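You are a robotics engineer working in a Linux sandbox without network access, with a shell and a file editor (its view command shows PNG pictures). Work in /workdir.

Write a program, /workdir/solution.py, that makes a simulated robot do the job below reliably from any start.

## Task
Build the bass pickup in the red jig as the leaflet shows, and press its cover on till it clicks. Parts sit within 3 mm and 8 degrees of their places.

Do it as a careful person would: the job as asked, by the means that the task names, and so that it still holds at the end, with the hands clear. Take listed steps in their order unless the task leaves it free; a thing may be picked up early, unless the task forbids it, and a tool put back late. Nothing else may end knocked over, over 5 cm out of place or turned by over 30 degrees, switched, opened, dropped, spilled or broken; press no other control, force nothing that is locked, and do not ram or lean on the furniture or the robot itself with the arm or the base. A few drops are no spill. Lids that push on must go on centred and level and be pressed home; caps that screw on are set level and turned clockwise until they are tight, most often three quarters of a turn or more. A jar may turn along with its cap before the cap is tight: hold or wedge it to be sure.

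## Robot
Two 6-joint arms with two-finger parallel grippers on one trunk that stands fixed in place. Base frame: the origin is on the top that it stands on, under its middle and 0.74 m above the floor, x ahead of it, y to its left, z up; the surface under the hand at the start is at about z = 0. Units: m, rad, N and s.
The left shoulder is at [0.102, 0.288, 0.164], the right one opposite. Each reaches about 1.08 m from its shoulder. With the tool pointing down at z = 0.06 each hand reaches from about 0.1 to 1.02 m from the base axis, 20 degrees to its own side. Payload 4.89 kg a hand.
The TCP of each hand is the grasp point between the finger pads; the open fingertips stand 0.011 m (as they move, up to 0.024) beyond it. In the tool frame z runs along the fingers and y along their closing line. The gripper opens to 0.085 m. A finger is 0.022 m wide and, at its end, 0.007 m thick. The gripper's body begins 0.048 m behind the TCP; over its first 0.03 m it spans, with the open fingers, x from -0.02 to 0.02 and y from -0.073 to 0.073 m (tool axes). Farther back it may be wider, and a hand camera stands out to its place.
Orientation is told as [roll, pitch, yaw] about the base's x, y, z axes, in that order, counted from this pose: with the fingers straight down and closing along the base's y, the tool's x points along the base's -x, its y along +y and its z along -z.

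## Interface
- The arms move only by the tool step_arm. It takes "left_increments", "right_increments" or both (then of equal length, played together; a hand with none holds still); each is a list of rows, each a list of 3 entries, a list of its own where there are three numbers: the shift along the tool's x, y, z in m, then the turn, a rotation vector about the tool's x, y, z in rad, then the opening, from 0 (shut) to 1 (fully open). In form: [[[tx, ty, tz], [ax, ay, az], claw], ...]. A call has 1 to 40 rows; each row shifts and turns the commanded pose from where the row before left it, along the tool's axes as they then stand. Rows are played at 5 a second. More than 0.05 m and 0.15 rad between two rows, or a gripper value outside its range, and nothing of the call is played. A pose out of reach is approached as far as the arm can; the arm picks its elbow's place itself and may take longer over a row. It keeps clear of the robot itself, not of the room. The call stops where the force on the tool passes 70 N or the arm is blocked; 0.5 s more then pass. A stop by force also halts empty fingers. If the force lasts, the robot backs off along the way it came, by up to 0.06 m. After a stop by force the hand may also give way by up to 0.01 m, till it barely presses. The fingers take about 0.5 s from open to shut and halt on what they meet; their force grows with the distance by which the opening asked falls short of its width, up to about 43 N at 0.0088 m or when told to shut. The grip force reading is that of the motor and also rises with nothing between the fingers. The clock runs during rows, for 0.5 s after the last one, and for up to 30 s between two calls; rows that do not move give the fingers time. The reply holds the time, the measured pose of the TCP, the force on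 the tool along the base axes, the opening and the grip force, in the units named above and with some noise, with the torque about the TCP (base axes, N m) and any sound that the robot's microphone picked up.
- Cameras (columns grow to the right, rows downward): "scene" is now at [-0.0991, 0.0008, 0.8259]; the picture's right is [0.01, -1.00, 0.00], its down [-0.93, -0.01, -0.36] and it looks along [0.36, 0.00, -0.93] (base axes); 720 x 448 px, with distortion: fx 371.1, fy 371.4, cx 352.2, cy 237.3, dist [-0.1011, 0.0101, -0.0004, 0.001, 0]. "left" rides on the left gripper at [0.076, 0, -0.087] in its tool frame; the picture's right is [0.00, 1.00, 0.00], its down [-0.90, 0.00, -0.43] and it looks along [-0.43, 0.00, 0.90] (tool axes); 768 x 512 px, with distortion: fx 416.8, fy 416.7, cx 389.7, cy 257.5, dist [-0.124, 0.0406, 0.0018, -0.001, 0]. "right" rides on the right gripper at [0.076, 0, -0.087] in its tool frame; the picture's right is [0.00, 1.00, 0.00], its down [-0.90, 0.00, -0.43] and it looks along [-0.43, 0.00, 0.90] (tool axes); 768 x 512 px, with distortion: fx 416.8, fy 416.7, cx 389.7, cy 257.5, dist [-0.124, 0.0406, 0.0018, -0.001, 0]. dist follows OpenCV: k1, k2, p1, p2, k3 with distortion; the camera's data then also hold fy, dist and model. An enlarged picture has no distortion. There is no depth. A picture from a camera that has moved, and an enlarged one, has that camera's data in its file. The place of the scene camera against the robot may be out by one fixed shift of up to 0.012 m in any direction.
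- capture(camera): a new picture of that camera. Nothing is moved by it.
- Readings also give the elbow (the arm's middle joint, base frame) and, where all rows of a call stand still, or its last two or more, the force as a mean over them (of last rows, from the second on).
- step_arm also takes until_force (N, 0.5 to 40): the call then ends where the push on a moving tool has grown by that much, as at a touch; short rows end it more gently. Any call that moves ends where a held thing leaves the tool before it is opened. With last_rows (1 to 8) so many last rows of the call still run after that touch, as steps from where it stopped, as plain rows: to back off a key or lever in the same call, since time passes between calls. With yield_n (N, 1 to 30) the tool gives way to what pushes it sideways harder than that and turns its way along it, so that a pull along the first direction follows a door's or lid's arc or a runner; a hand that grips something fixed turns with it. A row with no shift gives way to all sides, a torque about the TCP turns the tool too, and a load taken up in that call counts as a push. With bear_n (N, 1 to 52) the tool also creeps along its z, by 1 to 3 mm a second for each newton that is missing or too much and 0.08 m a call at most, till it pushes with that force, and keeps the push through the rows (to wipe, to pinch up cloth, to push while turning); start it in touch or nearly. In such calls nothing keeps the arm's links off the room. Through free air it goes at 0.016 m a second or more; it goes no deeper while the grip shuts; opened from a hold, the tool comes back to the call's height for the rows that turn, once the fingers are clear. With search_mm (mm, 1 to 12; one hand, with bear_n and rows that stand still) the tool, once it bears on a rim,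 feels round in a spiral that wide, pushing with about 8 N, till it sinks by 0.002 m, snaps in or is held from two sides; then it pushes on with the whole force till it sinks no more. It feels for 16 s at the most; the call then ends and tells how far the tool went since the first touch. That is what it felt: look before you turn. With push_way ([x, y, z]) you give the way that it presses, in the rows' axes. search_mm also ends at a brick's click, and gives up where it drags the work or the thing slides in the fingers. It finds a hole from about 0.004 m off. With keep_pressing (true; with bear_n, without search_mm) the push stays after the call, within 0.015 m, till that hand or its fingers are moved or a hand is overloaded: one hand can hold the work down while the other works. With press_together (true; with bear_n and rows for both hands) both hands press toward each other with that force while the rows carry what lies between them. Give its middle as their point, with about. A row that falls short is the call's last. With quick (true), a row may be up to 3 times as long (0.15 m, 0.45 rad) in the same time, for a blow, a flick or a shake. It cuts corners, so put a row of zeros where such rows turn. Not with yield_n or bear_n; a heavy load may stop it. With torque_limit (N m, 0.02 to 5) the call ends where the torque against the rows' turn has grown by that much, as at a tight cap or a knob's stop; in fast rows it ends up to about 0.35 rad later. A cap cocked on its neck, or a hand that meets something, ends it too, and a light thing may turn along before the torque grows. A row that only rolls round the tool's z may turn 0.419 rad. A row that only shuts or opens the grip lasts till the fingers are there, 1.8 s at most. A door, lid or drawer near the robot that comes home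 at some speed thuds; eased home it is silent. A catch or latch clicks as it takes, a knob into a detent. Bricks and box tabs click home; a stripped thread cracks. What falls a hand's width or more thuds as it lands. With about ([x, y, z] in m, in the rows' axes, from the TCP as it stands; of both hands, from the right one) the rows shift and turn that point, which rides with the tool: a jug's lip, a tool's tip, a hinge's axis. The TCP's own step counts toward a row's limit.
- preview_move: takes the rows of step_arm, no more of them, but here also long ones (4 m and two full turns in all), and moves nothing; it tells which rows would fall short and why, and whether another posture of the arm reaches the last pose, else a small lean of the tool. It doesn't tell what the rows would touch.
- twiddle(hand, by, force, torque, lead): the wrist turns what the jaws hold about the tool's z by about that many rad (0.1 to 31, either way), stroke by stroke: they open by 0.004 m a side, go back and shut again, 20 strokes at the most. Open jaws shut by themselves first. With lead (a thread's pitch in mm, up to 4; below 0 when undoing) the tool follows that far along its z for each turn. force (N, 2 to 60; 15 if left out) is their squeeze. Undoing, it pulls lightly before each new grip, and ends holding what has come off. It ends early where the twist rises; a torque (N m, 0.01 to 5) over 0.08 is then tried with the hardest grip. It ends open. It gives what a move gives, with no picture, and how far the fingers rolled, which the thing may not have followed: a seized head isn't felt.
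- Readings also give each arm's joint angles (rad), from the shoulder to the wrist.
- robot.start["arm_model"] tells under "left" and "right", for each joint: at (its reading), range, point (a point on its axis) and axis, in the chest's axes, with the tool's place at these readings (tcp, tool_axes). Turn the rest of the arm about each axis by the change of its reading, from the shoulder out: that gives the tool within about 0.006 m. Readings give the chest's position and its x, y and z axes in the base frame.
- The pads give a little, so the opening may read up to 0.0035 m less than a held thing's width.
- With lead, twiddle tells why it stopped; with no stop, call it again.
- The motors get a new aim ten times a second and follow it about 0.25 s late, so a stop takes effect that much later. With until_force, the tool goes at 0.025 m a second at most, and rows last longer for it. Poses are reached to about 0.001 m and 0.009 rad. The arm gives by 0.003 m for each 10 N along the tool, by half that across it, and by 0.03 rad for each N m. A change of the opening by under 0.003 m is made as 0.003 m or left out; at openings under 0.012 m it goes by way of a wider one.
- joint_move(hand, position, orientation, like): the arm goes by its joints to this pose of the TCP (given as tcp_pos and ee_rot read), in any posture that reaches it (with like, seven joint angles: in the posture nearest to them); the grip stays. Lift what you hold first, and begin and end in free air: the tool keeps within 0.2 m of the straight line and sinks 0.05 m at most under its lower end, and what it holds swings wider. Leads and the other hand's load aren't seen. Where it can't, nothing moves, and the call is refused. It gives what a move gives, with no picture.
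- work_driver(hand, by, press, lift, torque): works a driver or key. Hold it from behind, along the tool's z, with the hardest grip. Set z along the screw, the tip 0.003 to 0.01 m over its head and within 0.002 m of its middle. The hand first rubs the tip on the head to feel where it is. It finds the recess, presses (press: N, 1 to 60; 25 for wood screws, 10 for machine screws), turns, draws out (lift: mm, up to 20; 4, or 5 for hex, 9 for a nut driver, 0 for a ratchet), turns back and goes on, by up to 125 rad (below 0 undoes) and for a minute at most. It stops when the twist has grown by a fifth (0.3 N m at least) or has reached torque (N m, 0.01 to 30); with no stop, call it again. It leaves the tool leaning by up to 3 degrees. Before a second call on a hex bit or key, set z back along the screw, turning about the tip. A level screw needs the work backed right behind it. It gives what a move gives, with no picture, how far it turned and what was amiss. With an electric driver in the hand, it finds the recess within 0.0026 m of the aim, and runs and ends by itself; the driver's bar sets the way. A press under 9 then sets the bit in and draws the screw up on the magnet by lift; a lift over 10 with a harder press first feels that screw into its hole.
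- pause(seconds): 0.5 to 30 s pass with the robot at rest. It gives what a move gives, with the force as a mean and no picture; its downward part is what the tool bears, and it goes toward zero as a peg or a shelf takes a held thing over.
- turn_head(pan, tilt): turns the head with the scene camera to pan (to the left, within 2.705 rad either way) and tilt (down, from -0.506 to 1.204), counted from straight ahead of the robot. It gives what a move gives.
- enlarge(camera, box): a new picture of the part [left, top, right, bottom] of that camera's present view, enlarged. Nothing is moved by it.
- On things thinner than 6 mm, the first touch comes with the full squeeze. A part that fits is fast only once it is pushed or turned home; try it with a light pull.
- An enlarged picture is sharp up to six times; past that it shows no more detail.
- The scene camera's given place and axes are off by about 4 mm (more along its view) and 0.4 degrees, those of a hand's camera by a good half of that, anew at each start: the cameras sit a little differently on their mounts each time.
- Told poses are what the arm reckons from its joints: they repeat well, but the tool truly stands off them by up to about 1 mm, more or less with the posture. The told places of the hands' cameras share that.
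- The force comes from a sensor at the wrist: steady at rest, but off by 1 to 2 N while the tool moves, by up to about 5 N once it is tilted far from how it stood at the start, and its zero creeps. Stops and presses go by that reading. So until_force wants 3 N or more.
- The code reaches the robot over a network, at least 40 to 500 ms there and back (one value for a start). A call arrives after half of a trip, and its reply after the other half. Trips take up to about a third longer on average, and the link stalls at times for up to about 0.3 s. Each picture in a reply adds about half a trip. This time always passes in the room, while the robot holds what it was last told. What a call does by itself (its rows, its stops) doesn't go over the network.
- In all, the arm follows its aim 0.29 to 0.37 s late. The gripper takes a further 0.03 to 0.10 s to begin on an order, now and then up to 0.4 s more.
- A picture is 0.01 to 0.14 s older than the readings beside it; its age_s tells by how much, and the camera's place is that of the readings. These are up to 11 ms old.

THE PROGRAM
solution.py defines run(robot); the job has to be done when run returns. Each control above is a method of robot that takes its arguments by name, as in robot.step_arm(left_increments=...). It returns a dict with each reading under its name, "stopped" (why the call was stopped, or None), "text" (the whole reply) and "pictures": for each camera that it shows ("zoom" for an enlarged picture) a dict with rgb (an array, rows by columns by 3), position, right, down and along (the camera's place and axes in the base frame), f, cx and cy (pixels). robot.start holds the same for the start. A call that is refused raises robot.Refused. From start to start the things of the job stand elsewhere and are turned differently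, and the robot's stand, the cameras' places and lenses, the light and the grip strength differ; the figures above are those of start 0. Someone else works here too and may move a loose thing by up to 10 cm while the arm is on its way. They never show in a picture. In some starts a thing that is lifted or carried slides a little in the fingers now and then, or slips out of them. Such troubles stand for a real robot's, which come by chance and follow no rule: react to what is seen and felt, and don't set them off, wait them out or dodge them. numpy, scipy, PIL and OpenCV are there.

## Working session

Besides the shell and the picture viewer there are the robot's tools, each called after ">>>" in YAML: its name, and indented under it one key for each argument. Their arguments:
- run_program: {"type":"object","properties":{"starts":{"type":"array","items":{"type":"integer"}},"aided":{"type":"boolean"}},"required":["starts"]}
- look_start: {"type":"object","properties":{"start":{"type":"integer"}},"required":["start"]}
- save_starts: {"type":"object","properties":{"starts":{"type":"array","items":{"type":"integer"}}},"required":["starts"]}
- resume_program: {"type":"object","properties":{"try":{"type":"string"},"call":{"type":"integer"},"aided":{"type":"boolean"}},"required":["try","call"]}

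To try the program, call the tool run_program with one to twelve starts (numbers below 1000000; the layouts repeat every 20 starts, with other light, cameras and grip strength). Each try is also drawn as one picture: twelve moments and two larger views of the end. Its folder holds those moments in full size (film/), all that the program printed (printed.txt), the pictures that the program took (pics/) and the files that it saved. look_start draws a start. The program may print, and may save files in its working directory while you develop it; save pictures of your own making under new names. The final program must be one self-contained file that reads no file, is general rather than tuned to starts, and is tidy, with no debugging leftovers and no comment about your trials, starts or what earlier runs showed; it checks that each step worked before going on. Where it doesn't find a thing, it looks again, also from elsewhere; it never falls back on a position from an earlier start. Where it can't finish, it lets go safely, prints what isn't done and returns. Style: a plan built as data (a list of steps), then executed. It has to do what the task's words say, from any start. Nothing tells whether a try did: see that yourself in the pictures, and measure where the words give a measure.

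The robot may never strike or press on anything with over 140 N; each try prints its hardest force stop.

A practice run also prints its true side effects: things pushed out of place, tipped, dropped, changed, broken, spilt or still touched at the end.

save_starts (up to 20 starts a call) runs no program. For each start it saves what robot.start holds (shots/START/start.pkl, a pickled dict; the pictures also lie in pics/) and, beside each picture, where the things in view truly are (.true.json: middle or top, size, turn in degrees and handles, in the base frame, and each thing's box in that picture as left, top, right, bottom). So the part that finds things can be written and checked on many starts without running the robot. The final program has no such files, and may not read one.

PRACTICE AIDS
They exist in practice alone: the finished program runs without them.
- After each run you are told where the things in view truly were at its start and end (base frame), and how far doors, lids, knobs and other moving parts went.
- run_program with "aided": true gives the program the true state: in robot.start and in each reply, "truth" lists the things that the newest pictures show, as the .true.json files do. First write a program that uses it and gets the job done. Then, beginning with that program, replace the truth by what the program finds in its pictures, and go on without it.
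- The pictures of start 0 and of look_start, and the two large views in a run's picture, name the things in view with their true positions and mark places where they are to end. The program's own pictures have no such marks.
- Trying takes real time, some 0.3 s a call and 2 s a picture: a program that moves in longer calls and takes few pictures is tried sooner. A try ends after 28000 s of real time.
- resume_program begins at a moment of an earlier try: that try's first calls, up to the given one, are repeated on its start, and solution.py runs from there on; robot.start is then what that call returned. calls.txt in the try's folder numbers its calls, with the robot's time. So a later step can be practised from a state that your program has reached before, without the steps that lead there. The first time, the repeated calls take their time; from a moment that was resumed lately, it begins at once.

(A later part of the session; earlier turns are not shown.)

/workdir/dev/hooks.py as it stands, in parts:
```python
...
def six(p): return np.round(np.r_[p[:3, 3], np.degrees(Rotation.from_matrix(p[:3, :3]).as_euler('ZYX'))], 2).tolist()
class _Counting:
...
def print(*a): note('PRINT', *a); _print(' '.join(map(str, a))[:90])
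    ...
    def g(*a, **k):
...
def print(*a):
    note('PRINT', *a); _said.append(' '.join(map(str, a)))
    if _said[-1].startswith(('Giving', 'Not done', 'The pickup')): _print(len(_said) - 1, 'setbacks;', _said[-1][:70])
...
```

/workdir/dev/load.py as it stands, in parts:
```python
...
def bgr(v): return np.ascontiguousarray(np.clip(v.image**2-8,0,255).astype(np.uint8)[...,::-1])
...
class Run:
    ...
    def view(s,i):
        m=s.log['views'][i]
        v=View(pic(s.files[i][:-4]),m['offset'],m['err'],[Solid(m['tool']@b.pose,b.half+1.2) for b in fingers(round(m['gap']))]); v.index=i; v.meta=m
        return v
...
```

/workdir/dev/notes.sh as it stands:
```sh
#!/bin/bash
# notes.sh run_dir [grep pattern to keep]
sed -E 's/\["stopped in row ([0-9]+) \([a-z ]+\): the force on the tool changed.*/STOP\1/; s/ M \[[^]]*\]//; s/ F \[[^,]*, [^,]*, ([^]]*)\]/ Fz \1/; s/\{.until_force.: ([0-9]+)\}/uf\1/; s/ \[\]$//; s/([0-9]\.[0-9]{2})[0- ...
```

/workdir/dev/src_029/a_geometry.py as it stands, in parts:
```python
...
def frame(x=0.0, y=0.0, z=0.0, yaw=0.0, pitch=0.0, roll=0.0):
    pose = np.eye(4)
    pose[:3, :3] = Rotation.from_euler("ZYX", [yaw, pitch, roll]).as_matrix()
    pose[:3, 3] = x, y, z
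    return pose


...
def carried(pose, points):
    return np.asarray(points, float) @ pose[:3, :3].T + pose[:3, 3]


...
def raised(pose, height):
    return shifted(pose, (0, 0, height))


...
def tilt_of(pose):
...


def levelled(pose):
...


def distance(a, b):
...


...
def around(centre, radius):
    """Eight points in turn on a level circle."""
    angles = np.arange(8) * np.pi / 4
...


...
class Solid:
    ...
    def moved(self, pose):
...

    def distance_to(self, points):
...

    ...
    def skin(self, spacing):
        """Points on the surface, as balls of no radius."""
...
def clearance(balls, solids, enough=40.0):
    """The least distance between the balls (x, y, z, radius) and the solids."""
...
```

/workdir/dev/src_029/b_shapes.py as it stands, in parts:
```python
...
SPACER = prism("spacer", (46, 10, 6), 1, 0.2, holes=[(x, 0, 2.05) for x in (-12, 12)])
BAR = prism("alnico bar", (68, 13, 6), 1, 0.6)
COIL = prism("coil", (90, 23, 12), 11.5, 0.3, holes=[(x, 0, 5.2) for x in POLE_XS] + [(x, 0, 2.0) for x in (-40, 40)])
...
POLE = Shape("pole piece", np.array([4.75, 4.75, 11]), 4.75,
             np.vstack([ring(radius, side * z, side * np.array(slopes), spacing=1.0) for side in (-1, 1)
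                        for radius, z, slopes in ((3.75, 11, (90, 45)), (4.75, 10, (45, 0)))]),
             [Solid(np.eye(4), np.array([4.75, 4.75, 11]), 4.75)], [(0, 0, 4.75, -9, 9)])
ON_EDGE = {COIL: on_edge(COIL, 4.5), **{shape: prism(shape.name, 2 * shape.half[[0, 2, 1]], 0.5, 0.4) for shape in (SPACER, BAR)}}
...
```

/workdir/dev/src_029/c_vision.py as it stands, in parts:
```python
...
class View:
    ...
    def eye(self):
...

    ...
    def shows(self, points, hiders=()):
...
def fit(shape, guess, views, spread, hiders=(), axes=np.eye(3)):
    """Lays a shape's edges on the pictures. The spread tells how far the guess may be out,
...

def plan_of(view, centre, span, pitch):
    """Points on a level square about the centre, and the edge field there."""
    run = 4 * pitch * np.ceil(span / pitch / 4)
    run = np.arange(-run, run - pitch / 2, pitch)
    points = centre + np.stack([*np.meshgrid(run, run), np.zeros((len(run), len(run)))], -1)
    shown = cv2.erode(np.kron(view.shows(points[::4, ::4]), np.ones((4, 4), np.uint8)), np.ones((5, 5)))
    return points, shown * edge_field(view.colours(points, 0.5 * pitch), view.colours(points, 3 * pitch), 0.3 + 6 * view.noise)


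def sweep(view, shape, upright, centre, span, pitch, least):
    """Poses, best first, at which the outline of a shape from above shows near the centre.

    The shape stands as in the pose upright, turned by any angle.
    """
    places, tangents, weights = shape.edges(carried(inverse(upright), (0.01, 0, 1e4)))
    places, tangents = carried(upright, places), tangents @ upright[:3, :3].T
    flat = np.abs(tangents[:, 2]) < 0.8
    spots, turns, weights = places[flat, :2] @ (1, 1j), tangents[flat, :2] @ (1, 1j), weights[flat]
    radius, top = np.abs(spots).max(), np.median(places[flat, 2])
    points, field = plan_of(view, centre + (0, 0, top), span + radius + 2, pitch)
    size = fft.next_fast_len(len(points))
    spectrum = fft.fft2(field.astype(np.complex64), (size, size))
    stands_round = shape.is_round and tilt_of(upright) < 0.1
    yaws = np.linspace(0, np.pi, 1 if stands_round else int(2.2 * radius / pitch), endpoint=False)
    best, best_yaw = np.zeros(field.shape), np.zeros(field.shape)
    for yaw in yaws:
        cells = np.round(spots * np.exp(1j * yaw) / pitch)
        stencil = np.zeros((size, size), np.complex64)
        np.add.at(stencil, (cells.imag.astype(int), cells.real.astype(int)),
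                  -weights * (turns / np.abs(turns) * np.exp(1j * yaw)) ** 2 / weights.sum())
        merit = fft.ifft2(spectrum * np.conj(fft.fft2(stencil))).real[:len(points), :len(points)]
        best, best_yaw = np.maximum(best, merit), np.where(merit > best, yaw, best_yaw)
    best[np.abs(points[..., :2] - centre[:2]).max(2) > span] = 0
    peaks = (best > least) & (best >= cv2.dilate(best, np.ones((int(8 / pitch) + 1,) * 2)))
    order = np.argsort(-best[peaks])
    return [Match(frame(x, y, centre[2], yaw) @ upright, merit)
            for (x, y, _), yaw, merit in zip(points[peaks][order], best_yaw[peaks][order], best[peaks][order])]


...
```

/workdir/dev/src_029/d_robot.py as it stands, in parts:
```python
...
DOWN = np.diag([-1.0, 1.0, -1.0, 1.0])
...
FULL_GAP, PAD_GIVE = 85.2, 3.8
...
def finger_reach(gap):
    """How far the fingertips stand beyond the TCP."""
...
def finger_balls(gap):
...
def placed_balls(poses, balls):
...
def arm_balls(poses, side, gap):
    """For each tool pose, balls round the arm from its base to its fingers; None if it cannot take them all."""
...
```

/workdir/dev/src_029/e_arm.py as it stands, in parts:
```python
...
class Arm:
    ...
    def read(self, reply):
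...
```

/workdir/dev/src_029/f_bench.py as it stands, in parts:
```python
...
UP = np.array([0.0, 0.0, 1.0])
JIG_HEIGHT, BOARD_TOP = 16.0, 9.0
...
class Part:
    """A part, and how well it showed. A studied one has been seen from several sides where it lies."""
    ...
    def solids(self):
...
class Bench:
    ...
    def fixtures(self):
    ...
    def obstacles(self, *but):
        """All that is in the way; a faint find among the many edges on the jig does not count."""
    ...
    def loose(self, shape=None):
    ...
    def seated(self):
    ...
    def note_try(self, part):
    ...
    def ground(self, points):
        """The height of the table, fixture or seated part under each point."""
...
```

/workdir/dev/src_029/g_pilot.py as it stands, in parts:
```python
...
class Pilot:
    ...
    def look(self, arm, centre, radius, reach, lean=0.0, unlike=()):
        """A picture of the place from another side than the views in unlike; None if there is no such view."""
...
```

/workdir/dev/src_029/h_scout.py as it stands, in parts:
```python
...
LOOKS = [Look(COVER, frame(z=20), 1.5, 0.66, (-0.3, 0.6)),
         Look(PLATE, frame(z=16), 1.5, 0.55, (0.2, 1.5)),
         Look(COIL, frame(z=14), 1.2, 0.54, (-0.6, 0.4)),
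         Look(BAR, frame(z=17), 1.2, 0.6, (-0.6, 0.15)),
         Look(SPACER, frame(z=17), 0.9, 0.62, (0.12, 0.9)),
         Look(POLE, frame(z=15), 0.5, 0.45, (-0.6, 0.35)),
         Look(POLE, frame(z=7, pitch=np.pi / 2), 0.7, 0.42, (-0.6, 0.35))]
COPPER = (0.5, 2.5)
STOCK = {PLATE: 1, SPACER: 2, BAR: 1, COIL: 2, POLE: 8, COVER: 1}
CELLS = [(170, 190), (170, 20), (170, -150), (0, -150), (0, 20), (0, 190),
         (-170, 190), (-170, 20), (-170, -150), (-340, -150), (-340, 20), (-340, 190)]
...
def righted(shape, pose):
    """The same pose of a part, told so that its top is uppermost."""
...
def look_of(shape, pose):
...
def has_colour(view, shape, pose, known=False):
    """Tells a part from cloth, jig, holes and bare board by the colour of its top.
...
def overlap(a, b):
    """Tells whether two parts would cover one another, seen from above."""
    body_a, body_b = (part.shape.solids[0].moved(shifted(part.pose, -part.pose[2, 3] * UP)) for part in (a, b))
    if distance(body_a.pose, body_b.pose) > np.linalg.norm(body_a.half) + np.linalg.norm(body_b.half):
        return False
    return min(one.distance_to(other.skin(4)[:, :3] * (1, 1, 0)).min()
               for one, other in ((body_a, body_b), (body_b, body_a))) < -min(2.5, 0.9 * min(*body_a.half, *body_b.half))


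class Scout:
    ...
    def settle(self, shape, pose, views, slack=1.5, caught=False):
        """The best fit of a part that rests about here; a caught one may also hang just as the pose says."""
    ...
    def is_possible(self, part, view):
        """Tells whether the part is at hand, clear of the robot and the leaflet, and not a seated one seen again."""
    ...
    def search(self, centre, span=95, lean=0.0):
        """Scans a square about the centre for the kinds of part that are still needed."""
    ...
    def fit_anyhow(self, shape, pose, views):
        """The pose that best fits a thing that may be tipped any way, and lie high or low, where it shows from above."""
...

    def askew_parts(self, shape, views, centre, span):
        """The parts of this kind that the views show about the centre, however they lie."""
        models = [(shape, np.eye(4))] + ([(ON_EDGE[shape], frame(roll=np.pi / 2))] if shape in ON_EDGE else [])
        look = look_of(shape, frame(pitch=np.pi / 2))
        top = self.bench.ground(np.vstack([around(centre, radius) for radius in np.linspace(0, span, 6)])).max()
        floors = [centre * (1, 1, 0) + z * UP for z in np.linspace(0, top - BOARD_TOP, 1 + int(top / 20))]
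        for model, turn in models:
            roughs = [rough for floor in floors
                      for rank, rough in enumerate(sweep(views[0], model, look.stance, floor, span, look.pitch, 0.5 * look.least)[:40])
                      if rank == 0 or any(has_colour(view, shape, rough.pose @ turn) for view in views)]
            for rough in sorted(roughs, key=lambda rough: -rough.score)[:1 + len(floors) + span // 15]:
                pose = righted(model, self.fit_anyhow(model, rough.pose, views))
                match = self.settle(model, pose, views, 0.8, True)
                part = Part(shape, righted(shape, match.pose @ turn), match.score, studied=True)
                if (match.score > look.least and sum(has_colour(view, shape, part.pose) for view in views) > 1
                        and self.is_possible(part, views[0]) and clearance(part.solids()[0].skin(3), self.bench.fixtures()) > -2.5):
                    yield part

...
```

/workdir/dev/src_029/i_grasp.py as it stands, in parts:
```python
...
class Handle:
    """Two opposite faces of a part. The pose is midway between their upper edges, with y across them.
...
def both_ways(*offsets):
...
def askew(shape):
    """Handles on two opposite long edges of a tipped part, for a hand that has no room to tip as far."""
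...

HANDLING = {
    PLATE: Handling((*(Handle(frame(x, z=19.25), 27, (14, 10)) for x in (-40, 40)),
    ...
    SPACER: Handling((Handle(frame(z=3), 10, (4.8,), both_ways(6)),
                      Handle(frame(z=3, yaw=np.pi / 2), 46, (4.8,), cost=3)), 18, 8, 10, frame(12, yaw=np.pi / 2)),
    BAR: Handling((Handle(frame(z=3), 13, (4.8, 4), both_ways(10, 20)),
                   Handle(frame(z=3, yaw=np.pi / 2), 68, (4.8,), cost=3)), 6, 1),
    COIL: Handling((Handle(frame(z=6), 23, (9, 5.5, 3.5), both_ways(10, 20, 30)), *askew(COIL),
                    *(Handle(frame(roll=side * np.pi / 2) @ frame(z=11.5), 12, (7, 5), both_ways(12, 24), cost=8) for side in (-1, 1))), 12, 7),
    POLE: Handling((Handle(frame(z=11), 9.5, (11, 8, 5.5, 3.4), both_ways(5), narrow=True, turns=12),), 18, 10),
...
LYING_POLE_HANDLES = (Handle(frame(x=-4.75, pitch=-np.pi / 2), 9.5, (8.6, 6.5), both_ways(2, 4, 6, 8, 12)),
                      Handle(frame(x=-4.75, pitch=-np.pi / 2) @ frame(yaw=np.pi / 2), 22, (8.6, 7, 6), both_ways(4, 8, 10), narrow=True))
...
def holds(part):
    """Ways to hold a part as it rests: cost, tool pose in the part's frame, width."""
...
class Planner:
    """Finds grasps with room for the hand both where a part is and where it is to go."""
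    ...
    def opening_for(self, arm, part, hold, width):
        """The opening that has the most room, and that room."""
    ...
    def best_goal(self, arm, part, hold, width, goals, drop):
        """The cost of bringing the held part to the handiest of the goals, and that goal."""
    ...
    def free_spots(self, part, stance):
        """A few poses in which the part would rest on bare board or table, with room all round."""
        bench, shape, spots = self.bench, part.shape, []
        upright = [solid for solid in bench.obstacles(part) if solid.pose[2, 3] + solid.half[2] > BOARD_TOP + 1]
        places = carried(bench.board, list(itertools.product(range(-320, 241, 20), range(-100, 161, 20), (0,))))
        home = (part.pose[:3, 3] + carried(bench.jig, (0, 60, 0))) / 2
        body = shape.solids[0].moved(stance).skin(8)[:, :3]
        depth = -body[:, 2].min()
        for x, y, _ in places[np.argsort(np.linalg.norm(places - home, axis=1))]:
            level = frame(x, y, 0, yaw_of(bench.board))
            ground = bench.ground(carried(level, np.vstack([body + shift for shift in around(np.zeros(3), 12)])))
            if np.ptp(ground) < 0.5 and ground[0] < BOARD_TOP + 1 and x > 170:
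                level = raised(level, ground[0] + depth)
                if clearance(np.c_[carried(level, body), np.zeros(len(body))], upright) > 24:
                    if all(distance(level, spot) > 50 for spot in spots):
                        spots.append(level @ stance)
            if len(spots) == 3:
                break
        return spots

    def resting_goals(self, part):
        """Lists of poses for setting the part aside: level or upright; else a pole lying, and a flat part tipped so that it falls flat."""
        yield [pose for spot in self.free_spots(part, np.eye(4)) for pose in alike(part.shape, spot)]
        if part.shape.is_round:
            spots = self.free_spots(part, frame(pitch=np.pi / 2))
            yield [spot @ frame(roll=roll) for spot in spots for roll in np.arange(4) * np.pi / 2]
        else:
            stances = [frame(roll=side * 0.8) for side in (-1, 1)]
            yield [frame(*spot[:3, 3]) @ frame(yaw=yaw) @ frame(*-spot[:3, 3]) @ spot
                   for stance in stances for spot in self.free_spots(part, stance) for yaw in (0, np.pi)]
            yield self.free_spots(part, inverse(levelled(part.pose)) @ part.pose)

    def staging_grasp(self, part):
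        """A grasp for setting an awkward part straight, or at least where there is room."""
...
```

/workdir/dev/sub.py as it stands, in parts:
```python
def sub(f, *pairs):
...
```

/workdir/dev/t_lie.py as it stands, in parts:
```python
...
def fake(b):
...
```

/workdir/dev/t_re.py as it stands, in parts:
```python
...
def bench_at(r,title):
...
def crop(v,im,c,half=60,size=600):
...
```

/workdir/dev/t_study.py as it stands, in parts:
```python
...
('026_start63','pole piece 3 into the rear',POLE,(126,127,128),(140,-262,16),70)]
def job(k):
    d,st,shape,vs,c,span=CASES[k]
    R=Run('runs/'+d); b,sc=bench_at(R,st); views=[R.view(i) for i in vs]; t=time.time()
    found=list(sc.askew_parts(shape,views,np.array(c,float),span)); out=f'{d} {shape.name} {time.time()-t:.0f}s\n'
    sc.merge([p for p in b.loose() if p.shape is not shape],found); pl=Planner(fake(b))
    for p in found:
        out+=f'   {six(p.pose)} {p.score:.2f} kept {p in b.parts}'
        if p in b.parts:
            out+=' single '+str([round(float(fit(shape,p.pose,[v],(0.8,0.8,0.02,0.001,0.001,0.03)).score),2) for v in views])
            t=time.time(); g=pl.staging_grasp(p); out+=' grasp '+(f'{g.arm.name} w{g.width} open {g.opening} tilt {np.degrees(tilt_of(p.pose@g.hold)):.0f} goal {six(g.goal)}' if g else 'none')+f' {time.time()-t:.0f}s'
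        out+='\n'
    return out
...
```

```bash
cd /workdir; export OMP_NUM_THREADS=1 OPENBLAS_NUM_THREADS=1; W=200 dev/notes.sh runs/029_start79 | grep -A6 "INJECT.*pole" | grep "INJECT\|study" | tail -6;  W=200 dev/notes.sh runs/029_start79 | grep "study pole piece \[2[0-9][0-9]. *-[0-9]*. .*95"; cat > /tmp/a.py <<'E'
exec(open('/workdir/dev/t_re.py').read())
ims=[]
for d,vs,c,h in (('runs/029_start78',(44,45,46),(318,-4,28),45),('runs/029_start90',(139,140,141),(335,62,45),45)):
    R=Run(d)
    ims.append(np.hstack([crop(R.view(i),bgr(R.view(i)),c,h,400) for i in vs]))
cv2.imwrite('dev/m.png',np.vstack(ims))
E
python3 /tmp/a.py
```

```text
 606 1061.1 INJECT drop pole piece [330.82,-193.7,97.47,23.79,-0.07,-0.11]
 622 1082.0 study pole piece [ 333. -172.   16.] 70 [129,130,131] 1s [([315.76,-191.71,13.98,-3.16,90.0,0.0],0.68),([315.76,-191.71,13.97,-3.16,90.0,0.0],0.68)]
 675 1184.4 INJECT trick pole piece [275.77,-28.41,57.61,40.8,-89.79,64.05]
 693 1209.6 study pole piece [275. -28.  16.] 70 [142,143,144] 6s
 950 1633.8 study pole piece [260.  -9.  16.] 95 [225,226,227] 4s
```

View /workdir/dev/m.png

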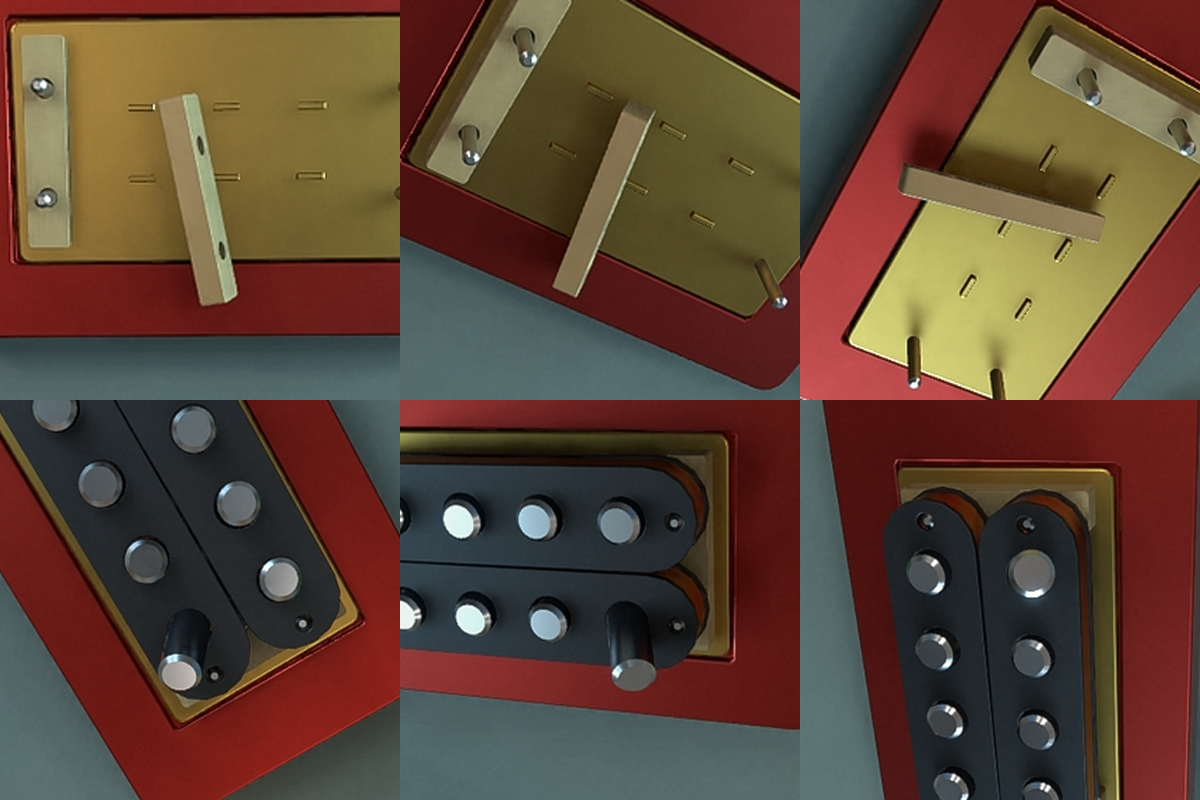

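```bash
cd /workdir; export OMP_NUM_THREADS=1 OPENBLAS_NUM_THREADS=1; cat > /tmp/a.py <<'E'
src=open('/workdir/dev/t_lie.py').read().split("R=Run")[0]; exec(src)
import collections
R=Run('runs/029_start79'); b,sc=bench_at(R,'pole piece 4 into the rear'); ims=[]
for vs,c,span in (((142,143,144),(275,-28,16),70),((225,226,227),(260,-9,16),95)):
    views=[R.view(i) for i in vs]; c=np.array(c,float); look=LOOKS[-1]
    ims+=[crop(v,bgr(v),(281,-29,46),30,220) for v in views]
    for k,rough in enumerate(sweep(views[0],POLE,look.stance,c*(1,1,0)+(0,0,36),span,look.pitch,0.5*look.least)[:40]):
        if np.linalg.norm(rough.pose[:2,3]-(281,-29))<8:
            pose=righted(POLE,sc.fit_anyhow(POLE,rough.pose,views)); m=sc.settle(POLE,pose,views,0.8,True); part=Part(POLE,righted(POLE,m.pose),m.score)
            print(k,six(rough.pose)[:4],'%.2f'%rough.score,[bool(has_colour(v,POLE,rough.pose)) for v in views],'->',six(part.pose),'%.2f'%m.score,[bool(has_colour(v,POLE,part.pose)) for v in views],sc.is_possible(part,views[0]))
cv2.imwrite('dev/m.png',np.hstack(ims))
R=Run('runs/029_start83'); b,sc=bench_at(R,'pole piece 4 into the rear'); pl=Planner(fake(b))
print([(p.shape.name,six(p.pose)[:3],round(p.score,2)) for p in b.loose()], six(b.leaflet))
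part=min(b.loose(POLE),key=lambda p:np.linalg.norm(p.pose[:2,3]-(300,-178)))
print([six(s)[:3] for s in pl.free_spots(part,np.eye(4))])
goals=next(pl.resting_goals(part)); C=collections.Counter()
for arm in pl.pilot.arms:
  for cost,hold,w in holds(part):
    if w<10:
        o,r=pl.opening_for(arm,part,hold,w); T=part.pose@hold
        if r>1: C[arm.name,round(np.degrees(np.arctan2(T[0,2],-T[2,2]))),pl.best_goal(arm,part,hold,w,goals,1)[1] is not None]+=1
print(C)
E
timeout 500 python3 /tmp/a.py 2>/dev/null
```

```text
21 [284.1  -30.8   43.    46.29] 0.52 [False, False, False] -> [287.28 -26.32  33.83  55.49  49.35  -0.  ] 0.40 [False, False, False] False
28 [277.1  -32.2   43.   123.43] 0.49 [False, False, False] -> [280.18 -28.12  44.9  -72.39  52.21   0.  ] 0.43 [False, True, True] True
[('cover', array([363.1 , 116.84,  20.01]), np.float64(0.87)), ('pole piece', array([ 301.38, -177.95,   13.75]), np.float64(0.63))] [431.42  -2.48  -1.55  88.03   0.     0.  ]
[array([ 300.13, -158.92,   20.  ]), array([ 200.26, -118.6 ,   20.  ]), array([200.45, -58.6 ,  20.  ])]
Counter({('left', -23, False): 44, ('right', 0, False): 44, ('right', -11, False): 44, ('right', -23, False): 44, ('right', 11, False): 44, ('right', 23, False): 44, ('left', -34, False): 31, ('right', -34, False): 31, ('left', -11, False): 28, ('left', 0, False): 22, ('left', 11, False): 20, ('left', -46, False): 2, ('right', -46, False): 2})
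```

View /workdir/dev/m.png

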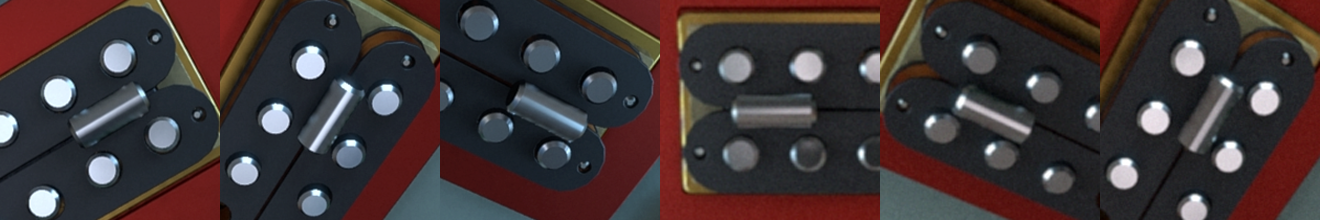

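```bash
cd /workdir; export OMP_NUM_THREADS=1 OPENBLAS_NUM_THREADS=1; cat > /tmp/e.py <<'E'
from sub import sub
sub('src/i_grasp.py',
('''HANDLING = {''','''def edgewise(shape, *bites):
    """Handles on a part that stands on a long side: on its flat faces, and on its ends if the fingers span them."""
    length, height, thickness = 2 * shape.half
    for side in (-1, 1):
        top = frame(roll=side * np.pi / 2) @ frame(z=height / 2)
        yield Handle(top, thickness, bites, both_ways(length / 5), cost=8)
        if length < FULL_GAP:
            yield Handle(top @ frame(yaw=np.pi / 2), length, bites, cost=8)


HANDLING = {'''),
('''46, (4.8,), cost=3)), 18''','''46, (4.8,), cost=3), *edgewise(SPACER, 7, 4.5)), 18'''),
('''68, (4.8,), cost=3)), 6, 1),''','''68, (4.8,), cost=3), *edgewise(BAR, 7, 4.5)), 6, 1),'''),
('''*askew(COIL),
                    *(Handle(frame(roll=side * np.pi / 2) @ frame(z=11.5), 12, (7, 5), both_ways(12, 24), cost=8) for side in (-1, 1))), 12, 7),''',
 '''*askew(COIL), *edgewise(COIL, 7, 5)), 12, 7),'''),
('''        """A few poses in which the part would rest on bare board or table, with room all round."""''',
 '''        """A few poses in which the part would rest on bare board or table, with room all round, where it has not been tried."""'''),
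('''            if np.ptp(ground) < 0.5 and ground[0] < BOARD_TOP + 1 and x > 170:
                level = raised(level, ground[0] + depth)
                if clearance(np.c_[carried(level, body), np.zeros(len(body))], upright) > 24:
                    if all(distance(level, spot) > 50 for spot in spots):
                        spots.append(level @ stance)
            if len(spots) == 3:
                break
''','''            taken = [*bench.tried, *(spot[:2, 3] for spot in spots)]
            if np.ptp(ground) < 0.5 and ground[0] < BOARD_TOP + 1 and x > 170 and all(np.hypot(*(place - (x, y))) > 50 for place in taken):
                level = raised(level, ground[0] + depth)
                if clearance(np.c_[carried(level, body), np.zeros(len(body))], upright) > 24:
                    spots.append(level @ stance)
            if len(spots) == 5:
                break
'''),
('''            stances = [frame(roll=side * 0.8) for side in (-1, 1)]
            yield [frame(*spot[:3, 3]) @ frame(yaw=yaw) @ frame(*-spot[:3, 3]) @ spot
                   for stance in stances for spot in self.free_spots(part, stance) for yaw in (0, np.pi)]
''','''            spots = self.free_spots(part, frame(roll=0.8))
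            yield [levelled(spot) @ frame(yaw=yaw, roll=roll) for spot in spots for yaw in (0, np.pi) for roll in (0.8, -0.8)]
'''))
sub('src/c_vision.py',
('''def plan_of(view, centre, span, pitch):''','''def plan_of(view, centre, span, pitch, hiders):'''),
('''view.shows(points[::4, ::4]), np''','''view.shows(points[::4, ::4], hiders), np'''),
('''def sweep(view, shape, upright, centre, span, pitch, least):''','''def sweep(view, shape, upright, centre, span, pitch, least, hiders=()):'''),
('''span + radius + 2, pitch)''','''span + radius + 2, pitch, hiders)'''))
sub('src/h_scout.py',
('''                if (match.score > look.least and sum(has_colour(view, shape, part.pose) for view in views) > 1
                        and self.is_possible(part, views[0]) and clearance(part.solids()[0].skin(3), self.bench.fixtures()) > -2.5):
''','''                body = np.vstack([part.solids()[0].skin(3), (*part.pose[:3, 3], min(3, *shape.half))])
                if (match.score > look.least and sum(has_colour(view, shape, part.pose) for view in views) > 1
                        and self.is_possible(part, views[0]) and clearance(body, self.bench.fixtures()) > -2.5):
'''))
E
PYTHONPATH=dev python3 /tmp/e.py; cat > /tmp/a.py <<'E'
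src=open('/workdir/dev/t_lie.py').read().split("R=Run")[0]; exec(src)
R=Run('runs/029_start79'); b,sc=bench_at(R,'pole piece 4 into the rear')
hid=[p.solids()[0].moved(frame(z=2)) for p in b.seated() if p.shape is POLE]
for vs,c,span in (((142,143,144),(275,-28,16),70),((225,226,227),(260,-9,16),95)):
    views=[R.view(i) for i in vs]; c=np.array(c,float); look=LOOKS[-1]
    m=sc.settle(POLE,frame(281,-29,45.5,np.pi/2,np.pi/2),views,0.8,True); print('true',six(m.pose),m.score,[bool(has_colour(v,POLE,m.pose)) for v in views])
    for vi,v in enumerate(views):
      for h in ((),hid):
        for k,rough in enumerate(sweep(v,POLE,look.stance,c*(1,1,0)+(0,0,36),span,look.pitch,0.5*look.least,h)[:40]):
            if np.linalg.norm(rough.pose[:2,3]-(281,-29))<8: print(vi,len(h),k,six(rough.pose)[:4],'%.2f'%rough.score,[bool(has_colour(v,POLE,rough.pose)) for v in views])
def show(g,p): print('none' if g is None else f'{g.arm.name} w{g.width} open {g.opening} tilt {np.degrees(tilt_of(p.pose@g.hold)):.0f} goal {six(g.goal)}')
R=Run('runs/029_start83'); b,sc=bench_at(R,'pole piece 4 into the rear'); pl=Planner(fake(b))
part=min(b.loose(POLE),key=lambda p:np.linalg.norm(p.pose[:2,3]-(300,-178))); t=time.time()
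show(pl.staging_grasp(part),part); b.note_try(part); show(pl.staging_grasp(part),part); print(time.time()-t)
R=Run('runs/029_start78'); b,sc=bench_at(R,'right spacer'); pl=Planner(fake(b)); t=time.time()
part=Part(SPACER,frame(318.41,-3.64,28.65,*np.radians([11.94,-0.16,69.95]))); b.parts=[p for p in b.parts if p.seated or p.shape is not SPACER]+[part]
show(pl.staging_grasp(part),part); print(time.time()-t)
E
timeout 550 python3 /tmp/a.py 2>&1 | grep -v Warn
```

```text
  show(pl.staging_grasp(part),part); b.note_try(part); show(pl.staging_grasp(part),part); print(time.time()-t)
true [ 280.64  -27.95   46.04  -89.27   89.99 -179.52] 0.6816907546935808 [True, True, True]
0 0 21 [284.1  -30.8   43.    46.29] 0.52 [False, False, False]
0 0 28 [277.1  -32.2   43.   123.43] 0.49 [False, False, False]
0 7 21 [284.1  -30.8   43.    46.29] 0.52 [False, False, False]
0 7 28 [277.1  -32.2   43.   123.43] 0.49 [False, False, False]
2 0 18 [284.8  -24.5   43.   123.43] 0.51 [False, False, False]
2 0 22 [281.3  -28.7   43.   102.86] 0.46 [False, False, False]
2 7 18 [284.8  -24.5   43.   123.43] 0.51 [False, False, False]
2 7 22 [281.3  -28.7   43.   102.86] 0.46 [False, False, False]
true [ 280.88  -27.98   45.82  -89.95   90.   -179.53] 0.582348396374124 [True, True, True]
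1 0 28 [281.7  -26.5   43.    87.43] 0.46 [True, True, True]
1 7 28 [281.7  -26.5   43.    87.43] 0.46 [True, True, True]
2 0 28 [284.5  -31.4   43.    51.43] 0.46 [False, False, False]
2 7 28 [284.5  -31.4   43.    51.43] 0.46 [False, False, False]
right w22 open 34 tilt 0 goal [ 300.06 -178.92   13.75   -0.18   90.      0.  ]
right w22 open 34 tilt 0 goal [ 360.06 -179.11   13.75   -0.18   90.      0.  ]
45.15894365310669
right w46 open 58 tilt 10 goal [ 351.24 -129.5    12.     89.91    0.      0.  ]
1.038079023361206
```

```bash
cd /workdir; export OMP_NUM_THREADS=1 OPENBLAS_NUM_THREADS=1; cp dev/src_029/c_vision.py src/c_vision.py; cat > /tmp/a.py <<'E'
src=open('/workdir/dev/t_lie.py').read().split("R=Run")[0]; exec(src)
import collections
R=Run('runs/029_start83'); b,sc=bench_at(R,'pole piece 4 into the rear'); pl=Planner(fake(b))
part=min(b.loose(POLE),key=lambda p:np.linalg.norm(p.pose[:2,3]-(300,-178)))
print(six(part.pose),[six(s)[:3] for s in pl.free_spots(part,np.eye(4))])
goals=next(pl.resting_goals(part)); C=collections.Counter(); arm=pl.pilot.arms[1]; others=b.obstacles(part)
for cost,hold,w in holds(part):
    T=part.pose@hold; lean=round(np.degrees(np.arctan2(T[0,2],-T[2,2])))
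    if w<10 and lean<-30:
        o,r=pl.opening_for(arm,part,hold,w)
        if r<=1: C[lean,'take']+=1; continue
        for g in goals[::2]:
            t=raised(g@hold,1)
            if t[2,2]>-0.4: continue
            balls=arm_balls(t[None],-1,14)
            C[lean,'reach' if balls is None else 'tips' if clearance(placed_balls(t[None],finger_balls(14)),others)<0.45 else 'arm' if clearance(balls[:,9:],others)<6.45 else 'ok']+=1
print(C)
for lean in (34,46):
    for off in (0,4,8,-4,-8):
        hold=LYING_POLE_HANDLES[0].pose@frame(0,0,-6.5,pitch=np.radians(lean))@frame(off-11)@DOWN@frame(z=-finger_reach(9.5))
E
timeout 550 python3 /tmp/a.py 2>&1 | grep -v Warn
```

```text
[ 301.38 -177.95   13.75    1.8    90.      2.27] [array([ 300.13, -158.92,   20.  ]), array([ 200.26, -118.6 ,   20.  ]), array([200.45, -58.6 ,  20.  ]), array([ 360.26, -119.11,   20.  ]), array([ 299.94, -218.92,   20.  ])]
Counter({(-34, 'tips'): 364, (-34, 'reach'): 221, (-60, 'take'): 44, (-46, 'take'): 42, (-34, 'arm'): 35, (-46, 'tips'): 26, (-46, 'reach'): 14, (-34, 'take'): 13})
```

```bash
cd /workdir; export OMP_NUM_THREADS=1 OPENBLAS_NUM_THREADS=1; cat > /tmp/e.py <<'E'
from sub import sub
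sub('src/i_grasp.py',
('''            yield [spot @ frame(roll=roll) for spot in spots for roll in np.arange(4) * np.pi / 2]
''','''            for heading in (0, np.pi / 2):
                yield [spot @ frame(roll=heading + turn) for spot in spots for turn in (0, np.pi)]
'''),
('''        """Lists of poses for setting the part aside: level or upright; else a pole lying, and a flat part tipped so that it falls flat."""''',
 '''        """Lists of poses for setting the part aside, best first: level or upright; else a pole lying along or across
        the board, and a flat part tipped so far that it falls flat, or as tipped as it is."""'''))
sub('src/h_scout.py',
('''    def askew_parts(self, shape, views, centre, span):
        """The parts of this kind that the views show about the centre, however they lie."""
        models = [(shape, np.eye(4))] + ([(ON_EDGE[shape], frame(roll=np.pi / 2))] if shape in ON_EDGE else [])
        look = look_of(shape, frame(pitch=np.pi / 2))
        top = self.bench.ground(np.vstack([around(centre, radius) for radius in np.linspace(0, span, 6)])).max()
        floors = [centre * (1, 1, 0) + z * UP for z in np.linspace(0, top - BOARD_TOP, 1 + int(top / 20))]
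        for model, turn in models:
            roughs = [rough for floor in floors
                      for rank, rough in enumerate(sweep(views[0], model, look.stance, floor, span, look.pitch, 0.5 * look.least)[:40])
                      if rank == 0 or any(has_colour(view, shape, rough.pose @ turn) for view in views)]
            for rough in sorted(roughs, key=lambda rough: -rough.score)[:1 + len(floors) + span // 15]:
''','''    def leads(self, look, model, turn, views, centre, span):
        """Rough matches of a model at all heights about the centre; a pole is also sought in the groove between the coils."""
        top = self.bench.ground(np.vstack([around(centre, radius) for radius in np.linspace(0, span, 6)])).max()
        floors = [centre * (1, 1, 0) + z * UP for z in np.linspace(0, top - BOARD_TOP, 1 + int(top / 20))]
        roughs = [rough for floor in floors
                  for rank, rough in enumerate(sweep(views[0], model, look.stance, floor, span, look.pitch, 0.5 * look.least)[:40])
                  if rank == 0 or any(has_colour(view, look.shape, rough.pose @ turn) for view in views)]
        yield from sorted(roughs, key=lambda rough: -rough.score)[:1 + len(floors) + span // 15]
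        if model is POLE and top > GROOVE_HEIGHT:
            groove = (self.bench.jig @ frame(x, 0, GROOVE_HEIGHT + POLE.corner - JIG_HEIGHT, 0, np.pi / 2) for x in range(-39, 40, 6))
            yield max((fit(POLE, pose, views, (2, 2, 0.3, 0.002, 0.002, 0.05)) for pose in groove), key=lambda match: match.score)

    def askew_parts(self, shape, views, centre, span):
        """The parts of this kind that the views show about the centre, however they lie."""
        models = [(shape, np.eye(4))] + ([(ON_EDGE[shape], frame(roll=np.pi / 2))] if shape in ON_EDGE else [])
        look = look_of(shape, frame(pitch=np.pi / 2))
        for model, turn in models:
            for rough in self.leads(look, model, turn, views, centre, span):
'''),
('''COPPER = (0.5, 2.5)
''','''COPPER = (0.5, 2.5)
GROOVE_HEIGHT = 40.8
'''))
E
PYTHONPATH=dev python3 /tmp/e.py; python3 - <<'E'
s=open('/workdir/dev/t_study.py').read()
s=s.replace("def job(k):","""CASES+=[('029_start79','pole piece 4 into the rear',POLE,(142,143,144),(275,-28,16),70),('029_start79','pole piece 4 into the rear',POLE,(225,226,227),(260,-9,16),95),
('029_start78','right spacer',SPACER,(44,45,46),(325,4,16),70),('029_start78','right spacer',SPACER,(115,116,117),(142,161,16),95),('029_start83','pole piece 4 into the rear',POLE,(208,209,210),(300,-179,14),20),
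('029_start90','pole piece 4 into the rear',POLE,(139,140,141),(333,61,16),70),('029_start90','pole piece 4 into the rear',POLE,(146,147,148),(348,71,52),20)]
def job(k):""")
open('/workdir/dev/t_study.py','w').write(s)
E
timeout 570 python3 dev/t_study.py 4 5 9 10 11 12 13 14 15 | grep -v "kept False"
```

```text
026_start62 pole piece 7s
   [331.67  37.99  45.98  32.53  90.     0.  ] 0.61 kept True single [0.72, 0.58, 0.59] grasp left w9.5 open 21.5 tilt 34 goal [ 309.85  140.87   20.   -134.96    0.      0.  ] 9s
   [326.3   75.85  51.13 -83.31  26.45   0.  ] 0.45 kept True single [0.33, 0.0, 0.53] grasp left w9.5 open 21.5 tilt 26 goal [249.95   0.83  20.   -89.96   0.     0.  ] 1s
026_start74 pole piece 8s
   [319.73  60.6   46.71  27.12  89.99   0.  ] 0.68 kept True single [0.84, 0.76, 0.73] grasp left w9.5 open 21.5 tilt 34 goal [ 289.78  140.84   20.   -135.08    0.      0.  ] 7s
029_start79 pole piece 8s
   [280.64 -27.95  46.05 -89.8   89.99   0.  ] 0.68 kept True single [0.75, 0.58, 0.74] grasp right w9.5 open 13.0 tilt 46 goal [199.82 -68.6   20.   134.92   0.     0.  ] 16s
029_start79 pole piece 6s
   [280.88 -27.98  45.81 -90.4   90.     0.  ] 0.58 kept True single [0.67, 0.61, 0.62] grasp right w9.5 open 21.5 tilt 46 goal [199.82 -68.6   20.   134.92   0.     0.  ] 18s
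029_start78 spacer 13s
   [318.41  -3.64  28.65  11.94  -0.16  69.96] 0.79 kept True single [0.95, 0.86, 0.8] grasp none 5s
   [318.41  -3.64  28.65  11.94  -0.17  69.95] 0.79 kept True single [0.95, 0.86, 0.8] grasp none 4s
   [318.41  -3.64  28.66  11.95  -0.18  69.93] 0.79 kept True single [0.95, 0.86, 0.8] grasp none 4s
029_start78 spacer 8s
029_start83 pole piece 1s
   [ 300.37 -179.19   13.88   -0.06   89.99    0.  ] 0.79 kept True single [0.8, 0.8, 0.81] grasp right w22 open 34 tilt 0 goal [ 300.06 -178.92   13.75   89.82   90.      0.  ] 21s
029_start90 pole piece 8s
029_start90 pole piece 5s
```

```bash
cd /workdir; export OMP_NUM_THREADS=1 OPENBLAS_NUM_THREADS=1; cat > /tmp/e.py <<'E'
from sub import sub
sub('src/h_scout.py',
('''    return min(one.distance_to(other.skin(4)[:, :3] * (1, 1, 0)).min()
''','''    return min(one.distance_to(np.vstack([other.skin(4)[:, :3], other.pose[:3, 3]]) * (1, 1, 0)).min()
'''),
('''                if (match.score > look.least and sum(''','''                if (match.score > max(look.least, 0.5) and sum('''))
E
PYTHONPATH=dev python3 /tmp/e.py; timeout 570 python3 dev/t_study.py 0 1 4 7 8 11 | grep -v "kept False"; python3 dev/mkresume.py runs/029_start78 "right spacer" 1 325 4; python3 dev/build.py hooks resume
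```

```text
026_start68 coil 27s
   [393.82 -74.6   20.84  90.44  -0.01 -89.99] 0.63 kept True single [0.62, 0.76, 0.75] grasp right w12.0 open 24.0 tilt 0 goal [190.2   68.45  12.43  90.22   0.   -45.84] 6s
026_start80 coil 33s
   [317.21  63.83  34.64  96.34  -0.02 -89.39] 0.71 kept True single [0.66, 0.8, 0.82] grasp left w12.0 open 24.0 tilt 1 goal [ 261.2  -231.39   12.43   90.15    0.    -45.84] 7s
026_start62 pole piece 6s
   [331.67  37.99  45.98  32.53  90.     0.  ] 0.61 kept True single [0.72, 0.58, 0.59] grasp left w9.5 open 21.5 tilt 34 goal [ 309.85  140.87   20.   -134.96    0.      0.  ] 8s
026_start70 pole piece 1s
   [320.62 -65.21  18.78 179.12  55.31   0.  ] 0.77 kept True single [0.87, 0.83, 0.84] grasp right w9.5 open 17.5 tilt 55 goal [ 190.02  -21.63   11.   -179.95    0.      0.  ] 1s
026_start63 pole piece 3s
   [ 157.18 -261.4    10.59    0.17   54.51    0.  ] 0.71 kept True single [0.78, 0.69, 0.79] grasp right w9.5 open 17.5 tilt 43 goal [ 299.97 -219.23   20.      0.01    0.      0.  ] 1s
029_start78 spacer 12s
   [318.41  -3.64  28.66  11.95  -0.18  69.93] 0.79 kept True single [0.95, 0.86, 0.8] grasp right w46 open 58 tilt 10 goal [ 351.24 -129.5    12.     89.91    0.      0.  ] 1s

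right spacer onto its pins call 183
1965 lines
```

>>> resume_program:
  try: "029_start78"
  call: 202

```text
start 78: the program ran to its end; ended at 474 s after 61 calls; force stops 0; side effects: none; picture: runs/030_start78/film.png
truly, at the start (base frame, m): brass baseplate middle [0.325, 0.165, 0.027], turned -90.0 degrees; maple spacer middle [0.242, 0.215, 0.02], turned -90.0 degrees; maple spacer middle [0.242, 0.17, 0.02], turned -90.0 degrees; alnico bar middle [0.24, 0.1, 0.02], turned -90.0 degrees; wound coil middle [0.424, -0.097, 0.015], turned 116.0 degrees; wound coil middle [0.389, -0.224, 0.015], turned -112.0 degrees; pickup cover middle [0.408, 0.178, 0.02], turned -94.0 degrees; pickup leaflet middle [0.573, 0.031, 0.133], turned -91.0 degrees; yellow duster middle [0.432, -0.458, 0.022], its own corners [[0.554, -0.439, 0.021], [0.492, -0.464, 0.0], [0.324, -0.442, 0.002], [0.299, -0.464, 0.025]], 20% lying open; pickup jig middle [0.33, -0.01, 0.016], turned -90.0 degrees; pickup job board middle [0.33, -0.01, 0.009], turned -90.0 degrees; orange t-shirt middle [0.479, 0.433, 0.037], its own corners (two of the hem, then the upper outer ends) [[0.488, 0.516, 0.002], [0.505, 0.425, 0.002], [0.377, 0.415, 0.001], [0.553, 0.49, 0.001]], the middle of its top edge [0.415, 0.337, 0.002], 17% lying open
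truly, at the end (base frame, m): brass baseplate middle [0.33, -0.01, 0.03], turned -89.0 degrees; maple spacer middle [0.33, 0.03, 0.026], turned -89.0 degrees; maple spacer middle [0.331, -0.051, 0.026], turned 91.0 degrees; wound coil middle [0.424, -0.097, 0.015], turned 116.0 degrees; wound coil middle [0.389, -0.224, 0.015], turned -112.0 degrees; pole piece middle [0.27, -0.293, 0.011], turned -12.0 degrees; pole piece middle [0.278, -0.241, 0.02], turned 77.0 degrees; pickup cover middle [0.408, 0.178, 0.02], turned -94.0 degrees; orange t-shirt middle [0.479, 0.433, 0.037], its own corners (two of the hem, then the upper outer ends) [[0.488, 0.516, 0.002], [0.505, 0.425, 0.002], [0.377, 0.415, 0.001], [0.553, 0.49, 0.001]], the middle of its top edge [0.415, 0.337, 0.002], 17% lying open; yellow duster middle [0.432, -0.458, 0.022], its own corners [[0.554, -0.439, 0.021], [0.492, -0.464, 0.0], [0.324, -0.442, 0.002], [0.299, -0.464, 0.025]], 20% lying open
0 setbacks; The pickup is built and its cover has clicked home.
```

```bash
cd /workdir; python3 dev/build.py; python3 - <<'E'
import ast,re,collections
s=open('/workdir/solution.py').read(); t=ast.parse(s)
words=collections.Counter(re.findall(r'[A-Za-z_]\w*',s))
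names=set()
for n in ast.walk(t):
    if isinstance(n,(ast.FunctionDef,ast.ClassDef)): names.add(n.name)
    if isinstance(n,ast.Name) and isinstance(n.ctx,ast.Store): names.add(n.id)
    if isinstance(n,ast.alias): names.add((n.asname or n.name).split('.')[0])
    if isinstance(n,ast.Attribute) and isinstance(n.ctx,ast.Store): names.add(n.attr)
print('once:',[n for n in names if words[n]==1])
for f in ast.walk(t):
    if isinstance(f,ast.FunctionDef):
        used={n.id for n in ast.walk(f) if isinstance(n,ast.Name) and isinstance(n.ctx,ast.Load)}
        stored={n.id for n in ast.walk(f) if isinstance(n,ast.Name) and isinstance(n.ctx,ast.Store)}|{a.arg for a in f.args.args}
        if stored-used-{'_','self'}: print(f.name,stored-used)
print('long:',[(i+1,len(l)) for i,l in enumerate(s.splitlines()) if len(l)>135])
print([l for l in s.splitlines() if re.search(r'open\(|pickle|truth|trial|debug|start \d|TODO',l)])
E
diff dev/src_026/h_scout.py src/h_scout.py | grep '^>' | cut -c3- | head -90
```

```text
1841 lines
once: []
long: [(238, 145), (1268, 143), (1284, 137), (1396, 142), (1403, 137), (1528, 139), (1556, 138)]
['    trials = []', '        trials += [(merit, *foot, yaw) for merit, foot in zip(merits, feet)]', '    guesses = [frame(*place) for _, *place in sorted(trials, reverse=True)[:12]]']
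COPPER = (0.5, 2.5)
GROOVE_HEIGHT = 40.8
def is_on_edge(shape, pose):
    return shape in ON_EDGE and abs(pose[2, 1]) > 0.8


    low, high = look_of(shape, pose).warmth
    if is_on_edge(shape, pose):
        face = (along * 0.8, np.sign(pose[2, 1]) + 0 * along, across * 0.8)
        low, high = COPPER if shape is COIL else (low, high)
    return min(one.distance_to(np.vstack([other.skin(4)[:, :3], other.pose[:3, 3]]) * (1, 1, 0)).min()
        best, rests = Match(pose, 0.0), self.bench.rests(shape, pose)
        if caught and not any(abs(rest[2, 3] - pose[2, 3]) < 1.8 and tilt_of(inverse(rest) @ pose) < 0.07 for rest in rests):
            rests.append(pose)
        for rest in rests:
    def recheck(self, parts, views, centre, span):
        """Fits those of the parts anew that lie in a square about the centre, and forgets any that no longer shows."""
        bench, hiders = self.bench, self.bench.tall_things()
        for part in parts:
            if np.abs(part.pose[:2, 3] - centre[:2]).max() < span and views[0].shows(part.pose[None, :3, 3], hiders)[0]:
                if part.studied:
                    match = fit(part.shape, part.pose, views, (0.8, 0.8, 0.02, 0.001, 0.001, 0.03), hiders)
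                else:
                    match = self.settle(part.shape, part.pose, views, 0.8, bench.is_on_jig(part))
                if (match.score > 0.85 * look_of(part.shape, part.pose).least
                        and (part.studied or has_colour(views[0], part.shape, match.pose, True))):

    def scan(self, view, centre, span, shapes):
        """Brings the model up to date within a square about the centre."""
        bench, found = self.bench, []
        self.recheck(bench.loose(), [view], centre, span)
    def leads(self, look, model, turn, views, centre, span):
        """Rough matches of a model at all heights about the centre; a pole is also sought in the groove between the coils."""
        top = self.bench.ground(np.vstack([around(centre, radius) for radius in np.linspace(0, span, 6)])).max()
        floors = [centre * (1, 1, 0) + z * UP for z in np.linspace(0, top - BOARD_TOP, 1 + int(top / 20))]
        roughs = [rough for floor in floors
                  for rank, rough in enumerate(sweep(views[0], model, look.stance, floor, span, look.pitch, 0.5 * look.least)[:40])
                  if rank == 0 or any(has_colour(view, look.shape, rough.pose @ turn) for view in views)]
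        yield from sorted(roughs, key=lambda rough: -rough.score)[:1 + len(floors) + span // 15]
        if model is POLE and top > GROOVE_HEIGHT:
            groove = (self.bench.jig @ frame(x, 0, GROOVE_HEIGHT + POLE.corner - JIG_HEIGHT, 0, np.pi / 2) for x in range(-39, 40, 6))
            yield max((fit(POLE, pose, views, (2, 2, 0.3, 0.002, 0.002, 0.05)) for pose in groove), key=lambda match: match.score)

            for rough in self.leads(look, model, turn, views, centre, span):
                body = np.vstack([part.solids()[0].skin(3), (*part.pose[:3, 3], min(3, *shape.half))])
                if (match.score > max(look.least, 0.5) and sum(has_colour(view, shape, part.pose) for view in views) > 1
                        and self.is_possible(part, views[0]) and clearance(body, self.bench.fixtures()) > -2.5):
        if views:
            self.recheck(self.bench.loose(shape), views, centre, span)
            found = list(self.askew_parts(shape, views, centre, span))
            self.merge([part for part in self.bench.loose() if part.shape is not shape or not any(overlap(part, new) for new in found)], found)
                part.studied = True
```

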